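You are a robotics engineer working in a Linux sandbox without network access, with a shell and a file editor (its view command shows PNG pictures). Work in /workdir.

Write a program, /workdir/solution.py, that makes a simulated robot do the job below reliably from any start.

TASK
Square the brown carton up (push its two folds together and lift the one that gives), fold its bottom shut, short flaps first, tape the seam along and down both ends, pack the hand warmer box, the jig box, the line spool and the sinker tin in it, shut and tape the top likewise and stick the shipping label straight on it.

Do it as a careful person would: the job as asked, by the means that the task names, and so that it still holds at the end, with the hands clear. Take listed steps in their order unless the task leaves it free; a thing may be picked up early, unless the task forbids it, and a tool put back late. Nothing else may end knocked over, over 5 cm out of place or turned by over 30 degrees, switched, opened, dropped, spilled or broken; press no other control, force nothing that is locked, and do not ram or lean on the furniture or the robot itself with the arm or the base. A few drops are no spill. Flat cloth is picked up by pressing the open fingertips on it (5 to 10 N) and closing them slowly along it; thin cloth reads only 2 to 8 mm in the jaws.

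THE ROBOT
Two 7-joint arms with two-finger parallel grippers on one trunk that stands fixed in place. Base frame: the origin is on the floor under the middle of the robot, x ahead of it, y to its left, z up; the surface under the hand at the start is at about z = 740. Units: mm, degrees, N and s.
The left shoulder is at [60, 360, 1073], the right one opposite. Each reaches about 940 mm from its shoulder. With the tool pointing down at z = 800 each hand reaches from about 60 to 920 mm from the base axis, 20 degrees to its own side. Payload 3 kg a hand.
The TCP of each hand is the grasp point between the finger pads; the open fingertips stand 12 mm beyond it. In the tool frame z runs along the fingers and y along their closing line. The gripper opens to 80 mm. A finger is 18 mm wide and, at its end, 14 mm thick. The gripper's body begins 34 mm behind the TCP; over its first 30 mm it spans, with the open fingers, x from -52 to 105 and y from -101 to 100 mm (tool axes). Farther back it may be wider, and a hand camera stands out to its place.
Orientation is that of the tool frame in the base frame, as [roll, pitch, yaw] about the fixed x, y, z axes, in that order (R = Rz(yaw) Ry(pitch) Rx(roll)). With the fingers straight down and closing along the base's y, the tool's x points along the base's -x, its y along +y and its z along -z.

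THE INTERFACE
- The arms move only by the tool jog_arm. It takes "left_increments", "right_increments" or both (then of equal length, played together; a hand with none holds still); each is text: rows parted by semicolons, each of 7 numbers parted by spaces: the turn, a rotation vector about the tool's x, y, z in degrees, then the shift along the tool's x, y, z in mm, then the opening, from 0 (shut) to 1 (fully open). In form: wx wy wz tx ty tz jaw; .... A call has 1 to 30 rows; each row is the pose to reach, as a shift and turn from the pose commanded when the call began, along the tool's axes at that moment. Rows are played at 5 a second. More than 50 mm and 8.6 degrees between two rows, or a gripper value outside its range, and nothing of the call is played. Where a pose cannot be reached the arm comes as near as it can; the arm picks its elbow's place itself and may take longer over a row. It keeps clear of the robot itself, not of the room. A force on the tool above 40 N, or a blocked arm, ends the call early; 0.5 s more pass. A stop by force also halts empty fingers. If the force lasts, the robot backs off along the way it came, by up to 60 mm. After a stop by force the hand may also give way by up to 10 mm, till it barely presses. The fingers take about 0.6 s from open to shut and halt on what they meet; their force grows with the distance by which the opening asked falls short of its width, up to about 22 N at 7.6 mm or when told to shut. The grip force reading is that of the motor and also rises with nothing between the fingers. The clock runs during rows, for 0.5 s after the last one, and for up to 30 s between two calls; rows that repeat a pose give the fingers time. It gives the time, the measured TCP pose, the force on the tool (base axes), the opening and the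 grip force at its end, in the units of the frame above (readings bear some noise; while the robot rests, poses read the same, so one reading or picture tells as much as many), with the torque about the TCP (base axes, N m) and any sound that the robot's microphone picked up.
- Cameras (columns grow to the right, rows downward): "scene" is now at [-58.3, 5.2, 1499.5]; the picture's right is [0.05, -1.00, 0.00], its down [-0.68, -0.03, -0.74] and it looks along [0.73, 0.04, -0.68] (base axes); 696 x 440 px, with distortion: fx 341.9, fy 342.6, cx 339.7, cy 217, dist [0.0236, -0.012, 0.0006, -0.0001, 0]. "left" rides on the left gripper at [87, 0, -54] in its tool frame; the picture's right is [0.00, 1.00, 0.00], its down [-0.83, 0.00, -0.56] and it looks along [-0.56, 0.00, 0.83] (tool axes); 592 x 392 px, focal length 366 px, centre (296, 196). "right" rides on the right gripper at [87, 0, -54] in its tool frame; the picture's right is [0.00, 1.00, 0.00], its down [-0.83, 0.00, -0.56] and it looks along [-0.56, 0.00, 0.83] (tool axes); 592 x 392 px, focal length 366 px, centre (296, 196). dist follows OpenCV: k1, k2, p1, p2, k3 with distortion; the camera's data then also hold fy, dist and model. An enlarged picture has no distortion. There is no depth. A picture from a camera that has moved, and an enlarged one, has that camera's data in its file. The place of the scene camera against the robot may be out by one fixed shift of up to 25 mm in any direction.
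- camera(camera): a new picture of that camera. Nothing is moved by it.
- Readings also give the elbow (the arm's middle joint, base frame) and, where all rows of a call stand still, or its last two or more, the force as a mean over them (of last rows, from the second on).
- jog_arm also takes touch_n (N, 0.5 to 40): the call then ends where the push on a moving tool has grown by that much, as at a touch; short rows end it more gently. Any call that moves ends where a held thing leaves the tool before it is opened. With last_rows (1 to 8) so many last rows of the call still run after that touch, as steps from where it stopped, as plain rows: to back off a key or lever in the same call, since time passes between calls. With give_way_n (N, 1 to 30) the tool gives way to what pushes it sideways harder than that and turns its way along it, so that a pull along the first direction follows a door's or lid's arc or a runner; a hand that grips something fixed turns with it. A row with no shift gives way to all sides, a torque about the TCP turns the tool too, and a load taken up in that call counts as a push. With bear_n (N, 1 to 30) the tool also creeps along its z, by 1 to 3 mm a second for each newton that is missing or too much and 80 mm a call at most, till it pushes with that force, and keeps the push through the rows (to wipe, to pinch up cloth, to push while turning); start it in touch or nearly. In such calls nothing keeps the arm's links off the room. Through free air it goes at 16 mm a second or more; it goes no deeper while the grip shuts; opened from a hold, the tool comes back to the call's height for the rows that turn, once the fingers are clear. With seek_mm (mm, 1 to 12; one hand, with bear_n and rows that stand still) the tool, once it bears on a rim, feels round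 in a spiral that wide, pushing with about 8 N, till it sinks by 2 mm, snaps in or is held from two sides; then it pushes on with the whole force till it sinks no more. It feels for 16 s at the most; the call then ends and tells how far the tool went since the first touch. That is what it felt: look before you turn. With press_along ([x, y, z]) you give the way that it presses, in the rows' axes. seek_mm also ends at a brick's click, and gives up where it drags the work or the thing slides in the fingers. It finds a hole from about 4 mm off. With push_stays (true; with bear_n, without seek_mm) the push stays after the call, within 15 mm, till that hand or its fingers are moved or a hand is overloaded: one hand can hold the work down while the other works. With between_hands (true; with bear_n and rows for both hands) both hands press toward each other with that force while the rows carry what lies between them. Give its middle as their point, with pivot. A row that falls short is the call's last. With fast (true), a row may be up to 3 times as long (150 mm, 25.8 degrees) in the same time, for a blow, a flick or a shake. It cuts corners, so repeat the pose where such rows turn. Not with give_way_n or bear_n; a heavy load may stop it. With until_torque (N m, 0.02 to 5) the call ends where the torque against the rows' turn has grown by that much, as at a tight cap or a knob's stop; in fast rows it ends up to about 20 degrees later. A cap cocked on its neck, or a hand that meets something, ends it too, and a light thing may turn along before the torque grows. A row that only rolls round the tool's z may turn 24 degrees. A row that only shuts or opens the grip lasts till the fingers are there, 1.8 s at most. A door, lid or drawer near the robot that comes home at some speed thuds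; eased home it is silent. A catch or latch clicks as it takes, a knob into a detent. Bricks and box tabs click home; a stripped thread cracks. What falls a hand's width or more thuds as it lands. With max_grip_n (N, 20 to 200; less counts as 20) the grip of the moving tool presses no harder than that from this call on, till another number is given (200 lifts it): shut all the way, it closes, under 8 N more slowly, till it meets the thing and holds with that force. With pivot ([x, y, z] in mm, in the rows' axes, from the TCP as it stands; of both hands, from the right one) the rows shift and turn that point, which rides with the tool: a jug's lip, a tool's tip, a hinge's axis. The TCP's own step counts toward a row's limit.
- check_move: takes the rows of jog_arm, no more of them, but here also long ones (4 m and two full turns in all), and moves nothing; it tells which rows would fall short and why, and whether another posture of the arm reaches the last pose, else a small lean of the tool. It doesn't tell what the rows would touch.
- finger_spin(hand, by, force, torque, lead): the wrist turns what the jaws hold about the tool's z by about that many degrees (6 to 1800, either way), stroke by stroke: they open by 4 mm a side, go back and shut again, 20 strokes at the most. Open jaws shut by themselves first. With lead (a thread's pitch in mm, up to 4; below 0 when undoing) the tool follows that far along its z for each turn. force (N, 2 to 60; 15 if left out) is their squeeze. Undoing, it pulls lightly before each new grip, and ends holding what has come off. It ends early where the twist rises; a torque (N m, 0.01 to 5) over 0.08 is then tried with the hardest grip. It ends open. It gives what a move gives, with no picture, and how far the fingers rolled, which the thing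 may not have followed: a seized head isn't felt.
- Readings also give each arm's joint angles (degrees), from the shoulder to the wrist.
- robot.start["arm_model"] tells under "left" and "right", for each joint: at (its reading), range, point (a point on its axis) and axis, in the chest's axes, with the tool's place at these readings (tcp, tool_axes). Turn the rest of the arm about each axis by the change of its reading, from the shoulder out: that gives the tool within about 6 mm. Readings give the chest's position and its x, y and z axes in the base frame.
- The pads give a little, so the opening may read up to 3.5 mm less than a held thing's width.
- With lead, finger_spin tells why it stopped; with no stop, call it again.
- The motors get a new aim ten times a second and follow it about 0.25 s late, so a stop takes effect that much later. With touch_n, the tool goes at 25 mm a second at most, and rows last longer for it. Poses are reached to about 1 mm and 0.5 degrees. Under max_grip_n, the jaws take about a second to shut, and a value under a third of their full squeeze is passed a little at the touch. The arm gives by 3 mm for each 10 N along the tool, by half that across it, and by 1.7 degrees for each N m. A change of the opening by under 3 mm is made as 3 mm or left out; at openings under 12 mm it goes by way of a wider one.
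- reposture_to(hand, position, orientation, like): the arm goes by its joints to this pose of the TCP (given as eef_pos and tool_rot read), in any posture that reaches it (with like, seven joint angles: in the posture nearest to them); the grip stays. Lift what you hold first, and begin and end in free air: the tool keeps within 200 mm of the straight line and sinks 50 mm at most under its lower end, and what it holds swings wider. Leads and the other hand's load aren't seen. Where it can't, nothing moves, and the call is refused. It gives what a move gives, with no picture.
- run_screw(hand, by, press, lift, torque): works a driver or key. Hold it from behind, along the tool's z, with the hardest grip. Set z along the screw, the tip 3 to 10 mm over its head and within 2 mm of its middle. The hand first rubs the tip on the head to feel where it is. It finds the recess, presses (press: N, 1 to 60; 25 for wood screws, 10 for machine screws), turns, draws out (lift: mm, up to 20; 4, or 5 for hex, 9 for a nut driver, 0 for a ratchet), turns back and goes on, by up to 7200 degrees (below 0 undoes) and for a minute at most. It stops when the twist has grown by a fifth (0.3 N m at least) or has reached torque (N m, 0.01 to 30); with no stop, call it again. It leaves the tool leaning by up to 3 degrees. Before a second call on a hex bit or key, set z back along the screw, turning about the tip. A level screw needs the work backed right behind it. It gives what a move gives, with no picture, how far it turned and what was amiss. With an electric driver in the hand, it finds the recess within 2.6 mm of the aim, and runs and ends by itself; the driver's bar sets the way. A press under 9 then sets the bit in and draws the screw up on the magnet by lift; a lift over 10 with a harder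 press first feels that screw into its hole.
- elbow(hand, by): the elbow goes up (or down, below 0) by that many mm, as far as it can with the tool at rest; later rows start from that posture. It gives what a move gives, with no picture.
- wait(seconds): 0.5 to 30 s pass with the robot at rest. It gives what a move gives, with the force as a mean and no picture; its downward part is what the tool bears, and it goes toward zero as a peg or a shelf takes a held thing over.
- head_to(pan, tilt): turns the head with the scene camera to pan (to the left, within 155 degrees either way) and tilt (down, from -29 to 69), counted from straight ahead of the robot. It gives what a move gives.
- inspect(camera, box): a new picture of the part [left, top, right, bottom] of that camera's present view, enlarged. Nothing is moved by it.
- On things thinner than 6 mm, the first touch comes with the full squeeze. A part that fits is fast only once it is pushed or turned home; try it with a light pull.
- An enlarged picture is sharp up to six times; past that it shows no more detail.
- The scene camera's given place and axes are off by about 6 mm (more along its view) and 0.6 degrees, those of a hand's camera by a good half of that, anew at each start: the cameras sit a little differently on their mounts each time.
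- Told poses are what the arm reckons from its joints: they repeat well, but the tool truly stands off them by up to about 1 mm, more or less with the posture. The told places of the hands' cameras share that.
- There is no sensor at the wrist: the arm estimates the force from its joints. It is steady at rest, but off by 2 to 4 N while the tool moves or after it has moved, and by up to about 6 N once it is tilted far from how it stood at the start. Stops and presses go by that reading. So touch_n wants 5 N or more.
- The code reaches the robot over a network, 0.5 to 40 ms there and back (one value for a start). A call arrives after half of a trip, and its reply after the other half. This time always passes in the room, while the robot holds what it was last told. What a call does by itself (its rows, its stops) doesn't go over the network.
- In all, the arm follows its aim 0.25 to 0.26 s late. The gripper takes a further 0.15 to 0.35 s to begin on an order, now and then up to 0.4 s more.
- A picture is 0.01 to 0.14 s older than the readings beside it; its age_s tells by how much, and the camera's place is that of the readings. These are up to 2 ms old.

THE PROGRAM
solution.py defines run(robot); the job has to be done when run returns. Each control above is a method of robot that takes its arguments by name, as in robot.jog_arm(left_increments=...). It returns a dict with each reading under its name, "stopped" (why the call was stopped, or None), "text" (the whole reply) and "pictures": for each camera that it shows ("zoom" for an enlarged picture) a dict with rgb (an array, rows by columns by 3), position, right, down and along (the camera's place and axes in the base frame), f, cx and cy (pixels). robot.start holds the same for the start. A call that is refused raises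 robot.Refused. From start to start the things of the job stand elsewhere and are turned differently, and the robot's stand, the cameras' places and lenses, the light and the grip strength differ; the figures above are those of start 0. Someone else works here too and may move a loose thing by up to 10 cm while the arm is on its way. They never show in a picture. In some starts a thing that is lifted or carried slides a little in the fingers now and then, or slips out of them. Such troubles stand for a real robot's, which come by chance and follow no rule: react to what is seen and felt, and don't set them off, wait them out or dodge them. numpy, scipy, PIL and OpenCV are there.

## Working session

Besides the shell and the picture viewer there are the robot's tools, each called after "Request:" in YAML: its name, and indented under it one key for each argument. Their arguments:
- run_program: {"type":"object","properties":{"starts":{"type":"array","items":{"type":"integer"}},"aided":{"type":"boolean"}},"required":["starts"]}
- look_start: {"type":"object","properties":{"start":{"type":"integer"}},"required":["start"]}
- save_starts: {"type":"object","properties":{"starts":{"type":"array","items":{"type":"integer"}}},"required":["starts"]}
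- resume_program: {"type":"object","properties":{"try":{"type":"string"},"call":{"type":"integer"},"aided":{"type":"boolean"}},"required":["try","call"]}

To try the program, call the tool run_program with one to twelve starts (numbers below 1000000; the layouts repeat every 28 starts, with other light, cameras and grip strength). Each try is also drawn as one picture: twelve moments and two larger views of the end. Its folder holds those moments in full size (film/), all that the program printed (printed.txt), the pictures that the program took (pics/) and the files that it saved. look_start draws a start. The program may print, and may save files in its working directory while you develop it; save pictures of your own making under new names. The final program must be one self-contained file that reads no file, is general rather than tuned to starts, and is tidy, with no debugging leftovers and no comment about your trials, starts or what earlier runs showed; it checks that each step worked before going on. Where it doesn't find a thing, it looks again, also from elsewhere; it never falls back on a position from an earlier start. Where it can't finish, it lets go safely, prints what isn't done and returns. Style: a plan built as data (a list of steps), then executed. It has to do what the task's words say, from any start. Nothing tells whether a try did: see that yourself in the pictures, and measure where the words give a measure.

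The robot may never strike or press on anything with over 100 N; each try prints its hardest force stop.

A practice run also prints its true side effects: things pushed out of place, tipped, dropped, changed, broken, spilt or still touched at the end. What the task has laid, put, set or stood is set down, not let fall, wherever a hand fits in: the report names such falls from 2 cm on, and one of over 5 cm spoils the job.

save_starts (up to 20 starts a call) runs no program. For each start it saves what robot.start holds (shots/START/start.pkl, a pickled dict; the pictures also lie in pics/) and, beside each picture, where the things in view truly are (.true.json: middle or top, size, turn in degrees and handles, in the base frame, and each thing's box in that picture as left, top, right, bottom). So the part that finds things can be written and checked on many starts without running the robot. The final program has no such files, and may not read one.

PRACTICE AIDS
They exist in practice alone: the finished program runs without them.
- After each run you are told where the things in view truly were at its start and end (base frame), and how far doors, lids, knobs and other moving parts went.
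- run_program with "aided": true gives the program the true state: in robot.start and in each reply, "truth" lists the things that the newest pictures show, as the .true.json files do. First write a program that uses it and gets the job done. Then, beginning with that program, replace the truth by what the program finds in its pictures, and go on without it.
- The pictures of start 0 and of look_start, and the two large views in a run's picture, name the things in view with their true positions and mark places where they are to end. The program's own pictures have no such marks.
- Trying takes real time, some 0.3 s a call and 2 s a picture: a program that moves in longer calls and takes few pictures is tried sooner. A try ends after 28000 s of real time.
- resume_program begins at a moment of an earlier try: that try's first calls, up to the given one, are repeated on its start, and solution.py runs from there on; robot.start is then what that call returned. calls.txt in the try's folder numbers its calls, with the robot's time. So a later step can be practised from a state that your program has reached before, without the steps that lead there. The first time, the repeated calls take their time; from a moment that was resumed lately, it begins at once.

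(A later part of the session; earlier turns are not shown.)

Request:
run_program:
  starts: [2,3,4,13,15,16,17,19]
  aided: true

```text
start 2: the program ran to its end; ended at 1144 s after 684 calls; force stops 1, the hardest at 40 N; side effects: sinker tin was let fall 2 cm into its place; picture: runs/077_start2/film.png
truly, at the start (base frame, mm): brown carton middle [700.0, -175.0, 742.0], turned -90.0 degrees; hand warmer box middle [741.0, 0.0, 757.0], turned -15.0 degrees; brown carton inside top [655.0, -175.0, 818.0], turned -90.0 degrees; jig box middle [578.0, -2.0, 753.0], turned -20.0 degrees; line spool middle [732.0, 141.0, 752.0], turned 130.0 degrees; sinker tin middle [624.0, 101.0, 754.0], turned -124.0 degrees; shipping label middle [880.0, 47.0, 815.0], turned -60.0 degrees; brown carton back bottom flap middle [611.0, -325.0, 751.0], turned to 0.0 degrees (shut 90.0, open 0.0); brown carton right bottom flap middle [615.0, -350.0, 744.0], turned to -0.0 degrees (shut 90.0, open 0.0); brown carton front bottom flap middle [611.0, -175.0, 742.0], turned to 0.0 degrees (shut 90.0, open 0.0); brown carton left bottom flap middle [615.0, -150.0, 748.0], turned to 0.0 degrees (shut 90.0, open 0.0); brown carton back wall middle [700.0, -325.0, 751.0], turned to 178.0 degrees (shut 90.0, open 0.0); brown carton left wall middle [700.0, -150.0, 748.0], turned to 2.0 degrees (shut 90.0, open 0.0); brown carton back top flap middle [789.0, -325.0, 751.0], turned to 0.0 degrees (shut 90.0, open 0.0); brown carton front top flap middle [789.0, -175.0, 742.0], turned to 0.0 degrees (shut 90.0, open 0.0); brown carton left top flap middle [785.0, -150.0, 748.0], turned to 0.0 degrees (shut 90.0, open 0.0)
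truly, at the end (base frame, mm): brown carton middle [685.0, 117.0, 792.0], turned -70.0 degrees; shipping label middle [640.0, 101.0, 845.0], turned -160.0 degrees; brown carton left top flap middle [592.0, 151.0, 839.0], turned to 89.9 degrees (shut 90.0, open 0.0)
truly, parts that move: brown carton back bottom flap turns from 90 (shut) to 0 (open) degrees: 0 at the start, -2.9 to 90.3 on the way, 90 at the end; brown carton right bottom flap turns from 90 (shut) to 0 (open) degrees: -0 at the start, -0 to 146.2 on the way, 89.7 at the end; brown carton front bottom flap turns from 90 (shut) to 0 (open) degrees: 0 at the start, 0 to 90.3 on the way, 90 at the end; brown carton left bottom flap turns from 90 (shut) to 0 (open) degrees: 0 at the start, 0 to 139.7 on the way, 89.7 at the end; brown carton back wall turns from 90 (shut) to 0 (open) degrees: 178 at the start, 45 to 178 on the way, 90.5 at the end; brown carton left wall turns from 90 (shut) to 0 (open) degrees: 2 at the start, 2 to 135.1 on the way, 89.5 at the end; brown carton back top flap turns from 90 (shut) to 0 (open) degrees: 0 at the start, -87.2 to 90.3 on the way, 90 at the end; brown carton front top flap turns from 90 (shut) to 0 (open) degrees: 0 at the start, -84.1 to 90.3 on the way, 90.2 at the end
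0@0; 1@31 [630. -60.] 120;   TROUBLE #42 square the carton up stopped in row 4 (left hand): the held thing left the tool; the commanded pose is now the measured one
rests 2905/0.68/0.00 2102/0.62/0.01 2@31 thud; 3@151; 4@172; 5@192; slip [ 0.2  0.1 -2.4] -0.5 climb -1.0 -1.1 -1.2 -0.7 -8.4 -0.4 off -1/47 -4/48 6@205 snap; 7@275; 8@302; 9@323;   TROUBLE #347 bend the long top flaps apart stopped in row 4 (left hand): the force on the tool passed its limit at 40 N 
10@341; 11@394; 12@425; 13@455; 14@484; 15@514; 16@531; slip [-0.  -0.  -1.5] -0.2 climb -0.7 -0.7 -0.7 -0.6 -7.9 -0.3 off -2/47 -2/47 17@544 snap; label [ 8.8  0.6 -0.2 12.1] 0.73 0.01 stuck (array([-1.3,  0.2]), np.float64(0.3)) 18@613; 19@683;

start 3: the program ran to its end; ended at 1145 s after 666 calls; force stops 0; side effects: jig box was let fall 3 cm into its place; line spool was let fall 3 cm into its place; sinker tin was let fall 2 cm into its place; picture: runs/077_start3/film.png
truly, at the start (base frame, mm): brown carton middle [680.0, -193.0, 742.0], turned -91.0 degrees; hand warmer box middle [614.0, -12.0, 757.0], turned -22.0 degrees; brown carton inside top [635.0, -192.0, 818.0], turned -91.0 degrees; jig box middle [824.0, 158.0, 753.0], turned -8.0 degrees; line spool middle [620.0, 108.0, 752.0], turned -127.0 degrees; sinker tin middle [564.0, 214.0, 754.0], turned -3.0 degrees; shipping label middle [887.0, 15.0, 815.0], turned -76.0 degrees; brown carton front bottom flap middle [591.0, -191.0, 742.0], turned to 0.0 degrees (shut 90.0, open 0.0); brown carton left bottom flap middle [595.0, -166.0, 748.0], turned to 0.0 degrees (shut 90.0, open 0.0); brown carton back bottom flap middle [589.0, -341.0, 751.0], turned to 0.0 degrees (shut 90.0, open 0.0); brown carton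 left wall middle [680.0, -168.0, 748.0], turned to 2.0 degrees (shut 90.0, open 0.0); brown carton back wall middle [677.0, -343.0, 751.0], turned to 178.0 degrees (shut 90.0, open 0.0); brown carton left top flap middle [765.0, -169.0, 748.0], turned to 0.0 degrees (shut 90.0, open 0.0); brown carton front top flap middle [768.0, -194.0, 742.0], turned to 0.0 degrees (shut 90.0, open 0.0); brown carton back top flap middle [766.0, -344.0, 751.0], turned to 0.0 degrees (shut 90.0, open 0.0)
truly, at the end (base frame, mm): brown carton middle [755.0, -176.0, 792.0], turned -80.0 degrees; shipping label middle [709.0, -187.0, 845.0], turned -170.0 degrees
truly, parts that move: brown carton front bottom flap turns from 90 (shut) to 0 (open) degrees: 0 at the start, 0 to 90.3 on the way, 90 at the end; brown carton left bottom flap turns from 90 (shut) to 0 (open) degrees: 0 at the start, 0 to 140.6 on the way, 89.7 at the end; brown carton back bottom flap turns from 90 (shut) to 0 (open) degrees: 0 at the start, -2.8 to 90.3 on the way, 90 at the end; brown carton left wall turns from 90 (shut) to 0 (open) degrees: 2 at the start, 2 to 135.1 on the way, 89.5 at the end; brown carton back wall turns from 90 (shut) to 0 (open) degrees: 178 at the start, 45 to 178 on the way, 90.5 at the end; brown carton left top flap turns from 90 (shut) to 0 (open) degrees: 0 at the start, -80.4 to 138.7 on the way, 89.9 at the end; brown carton front top flap turns from 90 (shut) to 0 (open) degrees: 0 at the start, -85.1 to 90.3 on the way, 90.2 at the end; brown carton back top flap turns from 90 (shut) to 0 (open) degrees: 0 at the start, -88.5 to 90.3 on the way, 90 at the end
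0@0; 1@31 [630. -60.] 120; 2@31; 3@88; 4@109; 5@129;   TROUBLE #153 tape the bottom stopped in row 4 (right hand): the held thing left the tool; the commanded pose is now the measured one
rests 13628/0.90/0.01 9475/0.66/0.12 8145/0.59/0.18 10112/0.67/0.09 slip [ 0.3  0.1 -2.5] -0.4 push 11 climb -0.5 -1.8 -1.8 -1.7 -9.9 -0.5 off -1/47 -2/48 6@142 snap; 7@236; 8@263; 9@284; 10@302; 11@318;   TROUBLE #359 pack the jig box stopped in row 4 (left hand): the held thing left the tool; the commanded pose is now the measured one
rests 4737/0.56/0.00 3230/0.58/0.10 1108/0.44/0.26 12@349 thud;   TROUBLE #419 pack the line spool stopped in row 4 (left hand): the held thing left the tool; the commanded pose is now the measured one
rests 4657/0.92/0.00 3345/0.89/0.02 13@410; 14@470; 15@502; 16@519; slip [ 0.5  0.2 -3.6] -0.7 push 11 climb -0.2 -1.3 -2.1 -1.7 -9.5 -1.0 off -1/47 -1/47 17@532 snap; label [ 4.5 -2.4 -0.1 10.4] 0.69 0.01 stuck (array([ 0.2, -1. ]), np.float64(0.7)) 18@599; 19@665;

start 4: the program ran to its end; ended at 1294 s after 786 calls; force stops 0; side effects: hand warmer box was let fall 2 cm into its place; jig box was let fall 3 cm into its place; line spool was let fall 3 cm into its place; sinker tin was let fall 2 cm into its place; picture: runs/077_start4/film.png
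truly, at the start (base frame, mm): hand warmer box middle [580.0, 122.0, 757.0], turned 11.0 degrees; brown carton inside top [655.0, -225.0, 818.0], turned -90.0 degrees; jig box middle [649.0, -49.0, 753.0], turned -124.0 degrees; line spool middle [784.0, 137.0, 752.0], turned 129.0 degrees; sinker tin middle [675.0, 191.0, 754.0], turned 10.0 degrees; shipping label middle [839.0, -30.0, 815.0], turned -77.0 degrees; brown carton back bottom flap middle [611.0, -375.0, 751.0], turned to 0.0 degrees (shut 90.0, open 0.0); brown carton front bottom flap middle [611.0, -225.0, 742.0], turned to 0.0 degrees (shut 90.0, open 0.0); brown carton left bottom flap middle [615.0, -200.0, 748.0], turned to 0.0 degrees (shut 90.0, open 0.0); brown carton back wall middle [700.0, -375.0, 751.0], turned to 178.0 degrees (shut 90.0, open 0.0); brown carton left wall middle [700.0, -200.0, 748.0], turned to 2.0 degrees (shut 90.0, open 0.0); brown carton back top flap middle [789.0, -375.0, 751.0], turned to 0.0 degrees (shut 90.0, open 0.0); brown carton front top flap middle [789.0, -225.0, 742.0], turned to 0.0 degrees (shut 90.0, open 0.0); brown carton left top flap middle [785.0, -200.0, 748.0], turned to 0.0 degrees (shut 90.0, open 0.0); label feeder middle [865.0, -24.0, 777.0], turned -77.0 degrees; blue tape gun middle [808.0, -571.0, 769.0], turned 33.0 degrees
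truly, at the end (base frame, mm): brown carton middle [705.0, 114.0, 792.0], turned -81.0 degrees; shipping label middle [659.0, 103.0, 845.0], turned -171.0 degrees; brown carton left top flap middle [619.0, 164.0, 839.0], turned to 89.9 degrees (shut 90.0, open 0.0)
truly, parts that move: brown carton back bottom flap turns from 90 (shut) to 0 (open) degrees: 0 at the start, -2.9 to 90.3 on the way, 90 at the end; brown carton front bottom flap turns from 90 (shut) to 0 (open) degrees: 0 at the start, 0 to 90.3 on the way, 90 at the end; brown carton left bottom flap turns from 90 (shut) to 0 (open) degrees: 0 at the start, 0 to 140.6 on the way, 89.7 at the end; brown carton back wall turns from 90 (shut) to 0 (open) degrees: 178 at the start, 45 to 178 on the way, 90.6 at the end; brown carton left wall turns from 90 (shut) to 0 (open) degrees: 2 at the start, 2 to 135.1 on the way, 89.4 at the end; brown carton back top flap turns from 90 (shut) to 0 (open) degrees: 0 at the start, -88.2 to 90.3 on the way, 90 at the end; brown carton front top flap turns from 90 (shut) to 0 (open) degrees: 0 at the start, -86.9 to 90.3 on the way, 90.2 at the end; brown carton left top flap turns from 90 (shut) to 0 (open) degrees: 0 at the start, -80.7 to 137.9 on the way, 89.9 at the end
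0@0; 1@31 [630. -60.] 120;   TROUBLE #42 square the carton up stopped in row 4 (left hand): the held thing left the tool; the commanded pose is now the measured one
rests 3090/0.72/0.00 2400/0.71/0.02   TROUBLE #86 square the carton up stopped in row 4 (left hand): the held thing left the tool; the commanded pose is now the measured one
rests 5752/0.60/0.00 4787/0.64/0.03 2641/0.53/0.15 2@31; 3@182; 4@203; 5@223; slip [ 1.5 -0.7 -3.2] -0.5 0.3 -0.5 -0.6 -0.2 -8.6 -0.1 off -1/47 -2/47 6@236 snap; 7@303; 8@330; 9@351; 10@369;   TROUBLE #395 pack the hand warmer box stopped in row 4 (left hand): the held thing left the tool; the commanded pose is now the measured one
rests 4943/0.53/0.00 4068/0.60/0.05 2505/0.47/0.09   TROUBLE #427 pack the hand warmer box stopped in row 4 (left hand): the held thing left the tool; the commanded pose is now the measured one
rests 4917/0.53/0.00 4027/0.60/0.05 2469/0.46/0.09 11@385 thud;   TROUBLE #488 pack the jig box stopped in row 1 (left hand): the held thing left the tool; the commanded pose is now the measured one
rests 5213/0.58/0.00 3599/0.61/0.09 1255/0.46/0.25 12@478; 13@537; 14@565; 15@595; 16@612; slip [ 1.5  0.  -3.6] 0.0 1.1 -0.2 -0.6 -0.4 -8.0 -0.3 off -2/47 -2/48 17@625 snap, rip, snap; label [ 3.6  1.  -0.1 -9.2] 0.72 0.01 stuck (array([ 0.5, -3.3]), np.float64(-0.0)) 18@695; 19@785;

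start 13: the program ran to its end; ended at 1226 s after 703 calls; force stops 0; side effects: hand warmer box was let fall 2 cm into its place; line spool was let fall 3 cm into its place; picture: runs/077_start13/film.png
truly, at the start (base frame, mm): brown carton middle [700.0, -125.0, 742.0], turned -90.0 degrees; hand warmer box middle [728.0, 46.0, 757.0], turned -140.0 degrees; brown carton inside top [655.0, -125.0, 818.0], turned -90.0 degrees; jig box middle [605.0, 95.0, 753.0], turned -9.0 degrees; line spool middle [735.0, 255.0, 752.0], turned 15.0 degrees; sinker tin middle [602.0, 243.0, 754.0], turned 167.0 degrees; shipping label middle [833.0, 136.0, 815.0], turned -96.0 degrees; brown carton back bottom flap middle [611.0, -275.0, 751.0], turned to 0.0 degrees (shut 90.0, open 0.0); brown carton back wall middle [700.0, -275.0, 751.0], turned to 178.0 degrees (shut 90.0, open 0.0); brown carton front bottom flap middle [611.0, -125.0, 742.0], turned to 0.0 degrees (shut 90.0, open 0.0); brown carton left bottom flap middle [615.0, -100.0, 748.0], turned to 0.0 degrees (shut 90.0, open 0.0); brown carton left wall middle [700.0, -100.0, 748.0], turned to 2.0 degrees (shut 90.0, open 0.0); brown carton back top flap middle [789.0, -275.0, 751.0], turned to 0.0 degrees (shut 90.0, open 0.0); brown carton front top flap middle [789.0, -125.0, 742.0], turned to 0.0 degrees (shut 90.0, open 0.0); brown carton left top flap middle [785.0, -100.0, 748.0], turned to 0.0 degrees (shut 90.0, open 0.0); blue tape gun middle [731.0, -538.0, 769.0], turned -6.0 degrees
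truly, at the end (base frame, mm): brown carton middle [702.0, -22.0, 792.0], turned -62.0 degrees; shipping label middle [660.0, -45.0, 845.0], turned -153.0 degrees
truly, parts that move: brown carton back bottom flap turns from 90 (shut) to 0 (open) degrees: 0 at the start, -3 to 90.3 on the way, 90 at the end; brown carton back wall turns from 90 (shut) to 0 (open) degrees: 178 at the start, 45 to 178 on the way, 90.4 at the end; brown carton front bottom flap turns from 90 (shut) to 0 (open) degrees: 0 at the start, 0 to 90.3 on the way, 90 at the end; brown carton left bottom flap turns from 90 (shut) to 0 (open) degrees: 0 at the start, 0 to 141 on the way, 89.7 at the end; brown carton left wall turns from 90 (shut) to 0 (open) degrees: 2 at the start, 2 to 135.1 on the way, 89.6 at the end; brown carton back top flap turns from 90 (shut) to 0 (open) degrees: 0 at the start, -88 to 90.3 on the way, 90.1 at the end; brown carton front top flap turns from 90 (shut) to 0 (open) degrees: 0 at the start, -84.2 to 90.3 on the way, 90.3 at the end; brown carton left top flap turns from 90 (shut) to 0 (open) degrees: 0 at the start, -79.6 to 138.6 on the way, 89.9 at the end
0@0; 1@31 [630. -60.] 120; 2@31; 3@91; 4@113; 5@133; slip [ 0.3 -0.3 -1.5] 0.4 0.1 -0.2 -0.3 -0.5 -6.0 -0.2 off 0/48 -1/49 6@146 snap; 7@211; 8@238; 9@259; 10@277; 11@293;   TROUBLE #340 pack the jig box stopped in row 4 (left hand): the held thing left the tool; the commanded pose is now the measured one
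rests 5076/0.56/0.00 3521/0.60/0.08 1208/0.45/0.24 12@324; 13@393;   TROUBLE #433 pack the sinker tin stopped (left hand): the held thing left the tool; the commanded pose is now the measured one
rests 2332/0.69/0.09 2783/0.86/0.00 rests 2346/0.71/0.10 2869/0.90/0.00 rests 2375/0.72/0.10 2895/0.90/0.00 rests 2334/0.71/0.10 2879/0.90/0.00 rests 4266/0.99/0.00 3400/0.95/0.02 14@421 thud; 15@559; 16@576; slip [-1.5 -0.7  1. ] 0.2 0.3 -0.6 -0.4 0.3 -5.1 -0.1 off 0/48 0/47 17@589 snap, rip, snap; label [ 5.8 -0.7 -0.6  8.8] 0.68 0.01 stuck (array([-0.7, -0.2]), np.float64(-0.6)) 18@655; 19@702;

start 15: the program ran to its end; ended at 1082 s after 628 calls; force stops 0; side effects: hand warmer box was let fall 2 cm into its place; jig box was let fall 2 cm into its place; line spool was let fall 2 cm into its place; picture: runs/077_start15/film.png
truly, at the start (base frame, mm): brown carton middle [700.0, -125.0, 742.0], turned -90.0 degrees; hand warmer box middle [614.0, 36.0, 757.0], turned -102.0 degrees; brown carton inside top [655.0, -125.0, 818.0], turned -90.0 degrees; jig box middle [608.0, 190.0, 753.0], turned -160.0 degrees; line spool middle [590.0, 301.0, 752.0], turned -114.0 degrees; sinker tin middle [768.0, 291.0, 754.0], turned 5.0 degrees; shipping label middle [840.0, 55.0, 815.0], turned -66.0 degrees; brown carton back bottom flap middle [611.0, -275.0, 751.0], turned to 0.0 degrees (shut 90.0, open 0.0); brown carton right bottom flap middle [615.0, -300.0, 744.0], turned to -0.0 degrees (shut 90.0, open 0.0); brown carton back wall middle [700.0, -275.0, 751.0], turned to 178.0 degrees (shut 90.0, open 0.0); brown carton front bottom flap middle [611.0, -125.0, 742.0], turned to 0.0 degrees (shut 90.0, open 0.0); brown carton left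 bottom flap middle [615.0, -100.0, 748.0], turned to 0.0 degrees (shut 90.0, open 0.0); brown carton left wall middle [700.0, -100.0, 748.0], turned to 2.0 degrees (shut 90.0, open 0.0); brown carton back top flap middle [789.0, -275.0, 751.0], turned to 0.0 degrees (shut 90.0, open 0.0); brown carton front top flap middle [789.0, -125.0, 742.0], turned to 0.0 degrees (shut 90.0, open 0.0); brown carton left top flap middle [785.0, -100.0, 748.0], turned to 0.0 degrees (shut 90.0, open 0.0)
truly, at the end (base frame, mm): brown carton middle [751.0, -156.0, 792.0], turned -80.0 degrees; shipping label middle [703.0, -161.0, 845.0], turned -170.0 degrees
truly, parts that move: brown carton back bottom flap turns from 90 (shut) to 0 (open) degrees: 0 at the start, -2.9 to 90.3 on the way, 90 at the end; brown carton right bottom flap turns from 90 (shut) to 0 (open) degrees: -0 at the start, -0 to 138.5 on the way, 89.7 at the end; brown carton back wall turns from 90 (shut) to 0 (open) degrees: 178 at the start, 45 to 178 on the way, 90.3 at the end; brown carton front bottom flap turns from 90 (shut) to 0 (open) degrees: 0 at the start, 0 to 90.3 on the way, 90 at the end; brown carton left bottom flap turns from 90 (shut) to 0 (open) degrees: 0 at the start, 0 to 142 on the way, 89.7 at the end; brown carton left wall turns from 90 (shut) to 0 (open) degrees: 2 at the start, 2 to 135.1 on the way, 89.7 at the end; brown carton back top flap turns from 90 (shut) to 0 (open) degrees: 0 at the start, -88 to 90.3 on the way, 90 at the end; brown carton front top flap turns from 90 (shut) to 0 (open) degrees: 0 at the start, -85.8 to 90.3 on the way, 90.2 at the end
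0@0; 1@30 [630. -60.] 120;   TROUBLE #58 square the carton up stopped in row 4 (left hand): the held thing left the tool; the commanded pose is now the measured one
rests 5069/0.54/0.00 4145/0.58/0.05 2970/0.47/0.05 2@30; 3@139; 4@160; 5@180; slip [ 0.6  0.2 -0.5] 1.1 -1.6 -0.5 -0.6 -0.3 -7.8 0.3 off 0/49 -2/48 6@193 snap; 7@261; 8@288; 9@309; 10@327; 11@343; 12@373; 13@402; 14@430; 15@460; 16@477; slip [0.2 0.2 0.1] 1.3 -1.9 -0.6 -0.2 -0.1 -7.9 0.0 off -1/47 -0/48 17@490 snap; label [ 9.5 -0.2 -0.6  9. ] 0.71 0.02 stuck (array([-2.2,  3.4]), np.float64(-0.1)) 18@557; 19@627;

start 16: the program ran to its end; ended at 1086 s after 627 calls; force stops 0; side effects: hand warmer box was let fall 2 cm into its place; jig box was let fall 2 cm into its place; line spool was let fall 3 cm into its place; picture: runs/077_start16/film.png
truly, at the start (base frame, mm): brown carton middle [661.0, -128.0, 742.0], turned -94.0 degrees; hand warmer box middle [726.0, 51.0, 757.0], turned 23.0 degrees; brown carton inside top [617.0, -125.0, 818.0], turned -94.0 degrees; jig box middle [682.0, 162.0, 753.0], turned -63.0 degrees; line spool middle [579.0, 145.0, 752.0], turned -45.0 degrees; sinker tin middle [678.0, 290.0, 754.0], turned 6.0 degrees; shipping label middle [851.0, 141.0, 815.0], turned -108.0 degrees; brown carton back bottom flap middle [563.0, -272.0, 751.0], turned to 0.0 degrees (shut 90.0, open 0.0); brown carton back wall middle [651.0, -277.0, 751.0], turned to 178.0 degrees (shut 90.0, open 0.0); brown carton front bottom flap middle [573.0, -122.0, 742.0], turned to 0.0 degrees (shut 90.0, open 0.0); brown carton left bottom flap middle [578.0, -97.0, 748.0], turned to 0.0 degrees (shut 90.0, open 0.0); brown carton left wall middle [663.0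, -103.0, 748.0], turned to 2.0 degrees (shut 90.0, open 0.0); brown carton back top flap middle [740.0, -283.0, 751.0], turned to 0.0 degrees (shut 90.0, open 0.0); brown carton front top flap middle [750.0, -134.0, 742.0], turned to 0.0 degrees (shut 90.0, open 0.0); brown carton left top flap middle [748.0, -108.0, 748.0], turned to 0.0 degrees (shut 90.0, open 0.0); blue tape gun middle [743.0, -542.0, 769.0], turned 32.0 degrees
truly, at the end (base frame, mm): brown carton middle [705.0, -17.0, 792.0], turned -62.0 degrees; shipping label middle [666.0, -35.0, 845.0], turned -152.0 degrees
truly, parts that move: brown carton back bottom flap turns from 90 (shut) to 0 (open) degrees: 0 at the start, -2.9 to 90.3 on the way, 90 at the end; brown carton back wall turns from 90 (shut) to 0 (open) degrees: 178 at the start, 45 to 178 on the way, 90.6 at the end; brown carton front bottom flap turns from 90 (shut) to 0 (open) degrees: 0 at the start, 0 to 90.3 on the way, 90 at the end; brown carton left bottom flap turns from 90 (shut) to 0 (open) degrees: 0 at the start, 0 to 141.8 on the way, 89.7 at the end; brown carton left wall turns from 90 (shut) to 0 (open) degrees: 2 at the start, 2 to 135.1 on the way, 89.4 at the end; brown carton back top flap turns from 90 (shut) to 0 (open) degrees: 0 at the start, -87.9 to 90.3 on the way, 90.1 at the end; brown carton front top flap turns from 90 (shut) to 0 (open) degrees: 0 at the start, -85.8 to 90.3 on the way, 90.2 at the end; brown carton left top flap turns from 90 (shut) to 0 (open) degrees: 0 at the start, -80.3 to 138.7 on the way, 89.9 at the end
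0@0; 1@31 [630. -60.] 120; 2@31; 3@108; 4@130; 5@150; slip [ 0.8 -0.   1.9] 0.3 -2.2 -0.6 0.1 -0.3 -8.2 -0.4 off -2/48 -4/48 6@163 snap; 7@233; 8@260; 9@281; 10@299; 11@315; 12@346; 13@374; 14@403; 15@433; 16@450; slip [-0.6  0.1  5.6] -0.5 push 11 push 14 push 17   TROUBLE #495 tape the top the tape's end doesn't stick
slip [-0.6  0.1  3.9] 0.6 -1.9 -0.7 -0.1 -0.1 -8.2 -0.2 off -2/48 -2/47 17@463 snap; label [10.8  3.2  0.  -7.5] 0.7 0.02 stuck (array([0.5, 5.8]), np.float64(-0.2)) 18@580; 19@626;

start 17: the program ran to its end; ended at 1147 s after 670 calls; force stops 0; side effects: hand warmer box was let fall 2 cm into its place; jig box was let fall 2 cm into its place; line spool was let fall 3 cm into its place; picture: runs/077_start17/film.png
truly, at the start (base frame, mm): brown carton middle [650.0, -275.0, 742.0], turned -90.0 degrees; hand warmer box middle [680.0, 5.0, 757.0], turned -10.0 degrees; brown carton inside top [605.0, -275.0, 818.0], turned -90.0 degrees; jig box middle [527.0, -56.0, 753.0], turned -78.0 degrees; line spool middle [608.0, -93.0, 752.0], turned 11.0 degrees; sinker tin middle [553.0, 138.0, 754.0], turned -57.0 degrees; shipping label middle [824.0, -81.0, 815.0], turned -104.0 degrees; brown carton back bottom flap middle [561.0, -425.0, 751.0], turned to 0.0 degrees (shut 90.0, open 0.0); brown carton right bottom flap middle [565.0, -450.0, 744.0], turned to -0.0 degrees (shut 90.0, open 0.0); brown carton front bottom flap middle [561.0, -275.0, 742.0], turned to 0.0 degrees (shut 90.0, open 0.0); brown carton back wall middle [650.0, -425.0, 751.0], turned to 178.0 degrees (shut 90.0, open 0.0); brown carton left bottom flap middle [565.0, -250.0, 748.0], turned to 0.0 degrees (shut 90.0, open 0.0); brown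 carton left wall middle [650.0, -250.0, 748.0], turned to 2.0 degrees (shut 90.0, open 0.0); brown carton back top flap middle [739.0, -425.0, 751.0], turned to 0.0 degrees (shut 90.0, open 0.0); brown carton left top flap middle [735.0, -250.0, 748.0], turned to 0.0 degrees (shut 90.0, open 0.0); brown carton front top flap middle [739.0, -275.0, 742.0], turned to 0.0 degrees (shut 90.0, open 0.0)
truly, at the end (base frame, mm): brown carton middle [671.0, -181.0, 792.0], turned -62.0 degrees; shipping label middle [630.0, -203.0, 845.0], turned -152.0 degrees; brown carton back top flap middle [570.0, -236.0, 843.0], turned to 90.0 degrees (shut 90.0, open 0.0); brown carton right top flap middle [634.0, -274.0, 839.0], turned to 89.9 degrees (shut 90.0, open 0.0)
truly, parts that move: brown carton back bottom flap turns from 90 (shut) to 0 (open) degrees: 0 at the start, -2.9 to 90.3 on the way, 90 at the end; brown carton right bottom flap turns from 90 (shut) to 0 (open) degrees: -0 at the start, -0 to 142 on the way, 89.7 at the end; brown carton front bottom flap turns from 90 (shut) to 0 (open) degrees: 0 at the start, 0 to 90.3 on the way, 90 at the end; brown carton back wall turns from 90 (shut) to 0 (open) degrees: 178 at the start, 45 to 178 on the way, 90.5 at the end; brown carton left bottom flap turns from 90 (shut) to 0 (open) degrees: 0 at the start, 0 to 144.7 on the way, 89.7 at the end; brown carton left wall turns from 90 (shut) to 0 (open) degrees: 2 at the start, 2 to 135.1 on the way, 89.5 at the end; brown carton back top flap turns from 90 (shut) to 0 (open) degrees: 0 at the start, -88.4 to 90.3 on the way, 90 at the end; brown carton left top flap turns from 90 (shut) to 0 (open) degrees: 0 at the start, -80.9 to 138.7 on the way, 89.9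 at the end
0@0; 1@31 [590. -60.] 118; 2@31; 3@160; 4@181; 5@201; slip [ 0.6  0.  -0.9] -0.8 -1.1 -1.4 -1.2 -1.3 -9.3 -0.5 off -0/48 -2/48 6@214 snap; 7@282; 8@309; 9@330; 10@347; 11@361; 12@393; 13@423; 14@451; 15@481; 16@498; slip [-0.7  0.   0.2] -1.6 -1.2 -0.7 -1.4 -1.0 -9.3 -0.4 off -0/48 -0/48 17@511 snap; label [ 9.9 -0.7  0.1  6.2] 0.77 0.0 stuck (array([-1.5,  2.1]), np.float64(0.2)) 18@581; 19@668;

start 19: the program ran to its end; ended at 1019 s after 581 calls; force stops 0; side effects: jig box was let fall 2 cm into its place; line spool was let fall 3 cm into its place; sinker tin was let fall 3 cm into its place; picture: runs/077_start19/film.png
truly, at the start (base frame, mm): hand warmer box middle [650.0, 74.0, 757.0], turned -63.0 degrees; brown carton inside top [605.0, -125.0, 818.0], turned -90.0 degrees; jig box middle [537.0, 93.0, 753.0], turned 72.0 degrees; line spool middle [499.0, 245.0, 752.0], turned -159.0 degrees; sinker tin middle [600.0, 209.0, 754.0], turned -42.0 degrees; shipping label middle [798.0, 132.0, 815.0], turned -121.0 degrees; brown carton back bottom flap middle [561.0, -275.0, 751.0], turned to 0.0 degrees (shut 90.0, open 0.0); brown carton front bottom flap middle [561.0, -125.0, 742.0], turned to 0.0 degrees (shut 90.0, open 0.0); brown carton left bottom flap middle [565.0, -100.0, 748.0], turned to 0.0 degrees (shut 90.0, open 0.0); brown carton back wall middle [650.0, -275.0, 751.0], turned to 178.0 degrees (shut 90.0, open 0.0); brown carton left wall middle [650.0, -100.0, 748.0], turned to 2.0 degrees (shut 90.0, open 0.0); brown carton back top flap middle [739.0, -275.0, 751.0], turned to 0.0 degrees (shut 90.0, open 0.0); brown carton front top flap middle [739.0, -125.0, 742.0], turned to 0.0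 degrees (shut 90.0, open 0.0); brown carton left top flap middle [735.0, -100.0, 748.0], turned to 0.0 degrees (shut 90.0, open 0.0); label feeder middle [820.0, 119.0, 777.0], turned -121.0 degrees; blue tape gun middle [727.0, -494.0, 769.0], turned 1.0 degrees
truly, at the end (base frame, mm): brown carton middle [669.0, -20.0, 792.0], turned -65.0 degrees; shipping label middle [627.0, -36.0, 845.0], turned -156.0 degrees
truly, parts that move: brown carton back bottom flap turns from 90 (shut) to 0 (open) degrees: 0 at the start, -2.9 to 90.3 on the way, 90 at the end; brown carton front bottom flap turns from 90 (shut) to 0 (open) degrees: 0 at the start, 0 to 90.3 on the way, 90 at the end; brown carton left bottom flap turns from 90 (shut) to 0 (open) degrees: 0 at the start, 0 to 138.3 on the way, 89.7 at the end; brown carton back wall turns from 90 (shut) to 0 (open) degrees: 178 at the start, 45 to 178 on the way, 90.4 at the end; brown carton left wall turns from 90 (shut) to 0 (open) degrees: 2 at the start, 2 to 135.1 on the way, 89.6 at the end; brown carton back top flap turns from 90 (shut) to 0 (open) degrees: 0 at the start, -88.2 to 90.3 on the way, 90 at the end; brown carton front top flap turns from 90 (shut) to 0 (open) degrees: 0 at the start, -86.4 to 90.3 on the way, 90.3 at the end; brown carton left top flap turns from 90 (shut) to 0 (open) degrees: 0 at the start, -80.9 to 138.7 on the way, 90 at the end
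0@0; 1@32 [590. -60.] 118; 2@32; 3@118; 4@140; 5@160; slip [ 1.6 -0.7 -2.2] -1.0 -1.9 -2.2 -1.2 -0.3 -8.7 -1.5 off -1/47 -4/48 6@173 snap; 7@239; 8@266; 9@287; 10@304; 11@318; 12@349; 13@377; 14@406; 15@436; 16@453; slip [ 1.  -0.9 -2.5] -0.0 -2.2 -1.3 -1.0 0.0 -9.0 -0.4 off -1/49 -2/47 17@466 snap; label [ 9.3 -1.8  0.4  7.3] 0.7 0.01 stuck (array([-0.2,  3.7]), np.float64(-0.4)) 18@535; 19@580;
```

```bash
cd /workdir; sed -n 377,384p src/b_things.py; sed -n 52,58p src/b_things.py; cat > /tmp/t5.py <<'E'
import re,glob,sys
from PIL import Image,ImageEnhance
run=sys.argv[1]
d=glob.glob('/workdir/runs/%s'%run)[0]
A=open(d+'/log.txt').read().split('\n')
L=[l for l in A if re.match(r'\d+ t\d+ (ins|cam)',l)]
fs=sorted(glob.glob(d+'/pics/*.png'),key=lambda f:int(f.split('/')[-1].split('_')[0]))
ks=[k for k,l in enumerate(L) if "'right'" in l and re.search(r'R [-0-9,]* F[-0-9,]* g2[12]',l) or ("'right'" in l and False)]
for k,l in enumerate(L):
    if "cam {'camera': 'right'" in l:
        n=int(l.split()[0]); prev=[a for a in A if re.match(r'\d+ t\d+ (jog|rep)',a) and int(a.split()[0])<n][-1]
        if re.search(r'R [-0-9,]* F[-0-9,]* g2[12]',prev): print(n,fs[k-len(L)].split('/')[-1],re.search(r'R [-0-9,]*',prev)[0])
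E
python /tmp/t5.py 077_start16
```

```text
def slid(grasp, along, up, pitch):
    """A hold on the gun after that has slid and tipped between the jaws."""
    return Pose(grasp.p + vec(along, 0, up), rot(Y, pitch) @ grasp.R)


def gun_load(grasp):
    return placed(GUN_BALLS, -grasp.R.T @ grasp.p, grasp.R.T)

ROLLER, ROLLER_RADIUS, GUN_WIDTH = vec(141.5, -50.5, 0), 12.0, 22.0
HANDLE, ROLL, ROLL_WIDTH = vec(-48, -18, -2.5), vec(37, 7.5, 0), 50.0
GUN_GRASPS = [Pose(HANDLE + Z * 10.5, frame(vec(sind(lean), 0, -cosd(lean)), y=Y * side))
              for lean, side in ((32, -1), (5, -1), (5, 1), (-12, 1))]
GUN_GRASP = GUN_GRASPS[0]
GUN_BALLS = np.vstack([rod((-140, -18, 0), (-20, -18, 0), 19), rod((100, -28, 0), ROLLER, 22),
                       [(37 + 28 * cosd(a), 7.5 + 28 * sind(a), 0, 30) for a in range(0, 360, 45)]])
174 206_right.png R 714,-581,777
187 220_right.png R 713,-204,1084
474 523_right.png R 716,-581,777
487 536_right.png R 714,-212,1009
523 574_right.png R 718,-582,778
535 586_right.png R 714,-211,1010
```

```bash
cd /workdir; python - <<'E'
from PIL import Image,ImageEnhance
d='/workdir/runs/077_start16/pics/'
fs=['206','523','574','220','536','586']
W=Image.new('RGB',(1332,588))
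for k,f in enumerate(fs): W.paste(ImageEnhance.Brightness(Image.open(d+f+'_right.png').convert('RGB')).enhance(1.4).resize((444,294)),(444*(k%3),294*(k//3)))
W.save('pics/m.png')
E
```

```text
(no output)
```

View /workdir/pics/m.png

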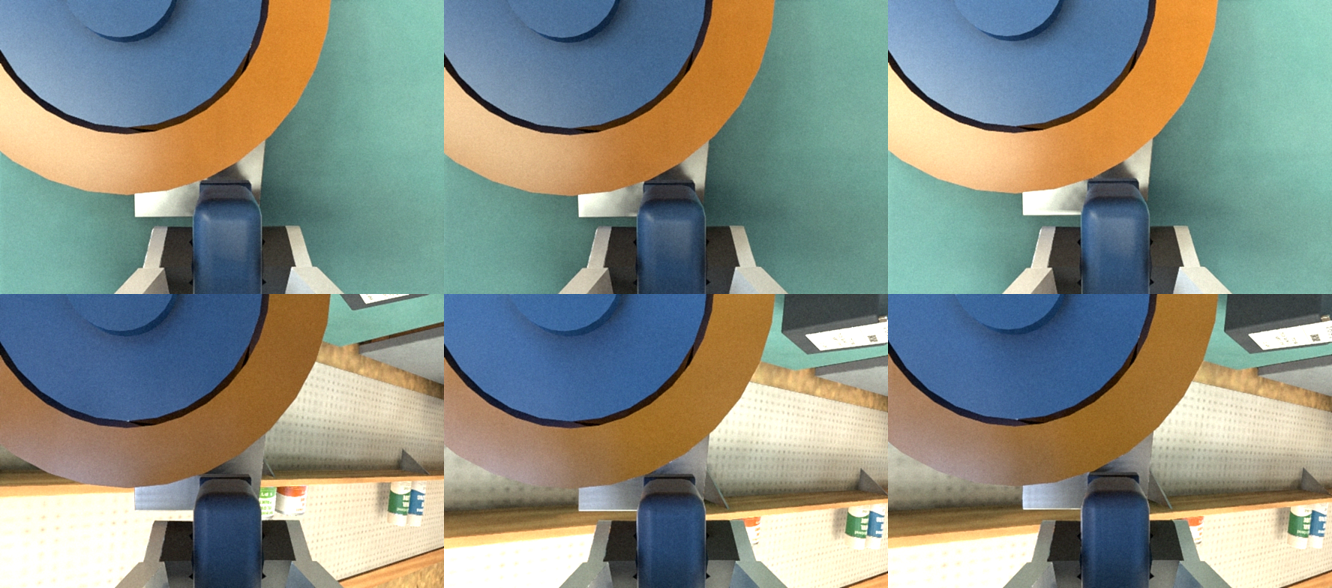

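```bash
cd /workdir; cat > /tmp/t6.py <<'E'
import re,glob,sys,cv2,numpy as np
from PIL import Image
def warmth(rgb):
    rgb=np.float32(rgb)
    return np.tanh(6*(rgb[...,0]-rgb[...,2])/(rgb.sum(-1)+30))
def shift(a,b):
    m=cv2.matchTemplate(warmth(b)[:265,75:385],warmth(a)[45:220,120:340],cv2.TM_CCOEFF_NORMED)
    _,v,_,p=cv2.minMaxLoc(m); return p[0]-45,p[1]-45,round(v,2)
for d in sorted(glob.glob('/workdir/runs/06[4-9]*')+glob.glob('/workdir/runs/07*')):
    try: A=open(d+'/log.txt').read().split('\n')
    except: continue
    L=[l for l in A if re.match(r'\d+ t\d+ (ins|cam)',l)]
    fs=sorted(glob.glob(d+'/pics/*.png'),key=lambda f:int(f.split('/')[-1].split('_')[0]))
    o=[]; first=None
    for k,l in enumerate(L):
        if "cam {'camera': 'right'" in l:
            n=int(l.split()[0]); prev=[a for a in A if re.match(r'\d+ t\d+ (jog|rep)',a) and int(a.split()[0])<n]
            m=prev and re.search(r'R [-0-9]*,[-0-9]*,([0-9]*) F[-0-9,]* g2[123]',prev[-1])
            if m:
                im=np.array(Image.open(fs[k-len(L)]).convert('RGB'))
                if int(m[1])<790: first=im
                elif first is not None and int(m[1]) in list(range(1005,1015))+list(range(1080,1090)): o.append('%d,%d/%.2f'%shift(first,im))
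    if o: print(d.split('/')[-1],*o,end='; ')
E
python /tmp/t6.py; grep -n "class View" -A62 src/c_seeing.py | head -90
```

```text
064_start0 1,-2/0.99 0,-1/1.00 0,-1/0.99 1,-2/0.99; 064_start1 -1,0/1.00 -2,0/1.00 -1,0/1.00 -1,0/1.00 -1,0/1.00; 064_start14 4,-3/1.00 4,-4/1.00; 064_start8 1,-1/1.00 0,-1/0.99 -1,0/1.00; 065_start0 0,-1/1.00 0,-1/0.99; 065_start1 -1,0/1.00 -1,0/1.00; 065_start8 1,-1/1.00 -1,0/0.99; 067_start2 1,-1/1.00 0,-1/1.00; 067_start3 1,-2/1.00 2,-2/1.00 2,-2/1.00 0,-1/1.00 1,-2/1.00; 067_start4 0,0/1.00; 067_start7 -1,0/1.00 2,-1/1.00; 068_start3 1,-1/1.00; 070_start4 0,0/0.99 -1,0/1.00; 071_start4 1,-1/1.00; 073_start7 -1,0/1.00; 074_start10 1,-1/1.00 0,0/1.00; 074_start11 0,-1/1.00 1,-2/1.00; 074_start12 0,0/1.00 1,-1/1.00; 074_start13 2,-1/1.00 2,-1/1.00; 074_start15 -1,0/1.00 -1,0/1.00; 074_start9 3,-1/0.99; 075_start9 0,0/0.99; 076_start9 2,-1/0.99; 077_start13 2,-1/1.00 2,-1/1.00; 077_start15 0,0/1.00 0,0/1.00; 077_start16 0,0/1.00 1,0/1.00 1,0/1.00; 077_start17 0,-1/1.00 0,-1/1.00; 077_start19 1,-1/1.00 1,-1/1.00; 077_start2 0,-1/0.99 0,-1/1.00; 077_start3 2,-2/1.00 1,-1/1.00; 077_start4 0,0/1.00 1,-1/1.00; 20:class View:
21-    """A picture sorted into colours, with the place of its camera."""
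22-
23-    def __init__(self, camera, picture, tint):
24-        self.camera, self.f = camera, picture["f"]
25-        self.centre = vec(picture["cx"], picture["cy"])
26-        self.told = Pose(vec(*picture["position"]),
27-                         np.column_stack([picture[axis] for axis in ("right", "down", "along")]))
28-        self.correct(np.zeros(6))
29-        rgb = cv2.GaussianBlur(np.float32(picture["rgb"]) / 255, (0, 0), 0.8)
30-        self.size = vec(rgb.shape[1], rgb.shape[0])
31-        hue, saturation, value = cv2.split(cv2.cvtColor(rgb, cv2.COLOR_RGB2HSV))
32-        teal = (hue > 135) & (hue < 200) & (saturation > 0.17) & (saturation < 0.45) & (value > 0.25)
33-        if tint is None or teal.mean() > 0.2:
34-            tint = TABLE_COLOUR / 255 / np.median(rgb[teal], 0) if teal.any() else np.ones(3)
35-        self.tint = tint
36-        self.hsv = cv2.cvtColor(rgb * np.float32(tint), cv2.COLOR_RGB2HSV)
37-        self.hsv[..., 0] = (self.hsv[..., 0] + 60) % 360 - 60
38-
39-    def correct(self, error):
40-        """Takes the camera to be shifted and turned so from where it is told to be."""
41-        self.p = self.told.p + self.told.R @ error[:3]
42-        self.R = self.told.R @ Rotation.from_rotvec(error[3:], degrees=True).as_matrix()
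43-
44-    def hide(self, centres, radii):
45-        """Blanks out what balls cover."""
46-        depths = self.depth(centres)
47-        for pixel, depth, radius in zip(self.project(centres), depths, radii):
48-            if depth > radius + 15:
49-                cv2.circle(self.hsv, tuple(np.int32(pixel).tolist()), int(self.f * (radius + 2) / depth),
50-                           (0, -1, -1), -1)
51-
52-    def mask(self, *colours):
53-        return np.any([cv2.inRange(self.hsv, *np.float32(COLOURS[colour]).T.copy()) > 0
54-                       for colour in colours], 0)
55-
56-    def depth(self, points):
57-        return (points - self.p) @ self.R[:, 2]
58-
59-    def project(self, points):
60-        local = (points - self.p) @ self.R
61-        return self.centre + self.f * local[..., :2] / np.maximum(local[..., 2:], 5)
62-
63-    def shows(self, point, border=0):
64-        pixel = self.project(point)
65-        return self.depth(point) > 30 and (pixel > border).all() and (pixel < self.size - border).all()
66-
67-    def saturation(self, points):
68-        columns, rows = np.clip(self.project(np.array(points)), 0, self.size - 1).astype(int).T
69-        return np.median(self.hsv[rows, columns, 1])
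70-
71-    def on_level(self, pixels, z):
72-        """Where the rays of pixels meet a level plane."""
73-        rays = ((pixels - self.centre) / self.f) @ self.R[:, :2].T + self.R[:, 2]
74-        return self.p + rays * (z - self.p[2]) / np.minimum(rays[..., 2:], -1e-3)
75-
76-    def blobs(self, colours, z, least):
77-        """Middles, on a level, of the patches of these colours, the largest first."""
78-        count, _, stats, middles = cv2.connectedComponentsWithStats(np.uint8(self.mask(*colours)))
79-        points = self.on_level(middles[1:] + 0.5, z)
80-        areas = stats[1:, cv2.CC_STAT_AREA] * (self.depth(points) / self.f) ** 2
81-        return [points[k] for k in np.argsort(-areas) if areas[k] > least]
82-
```

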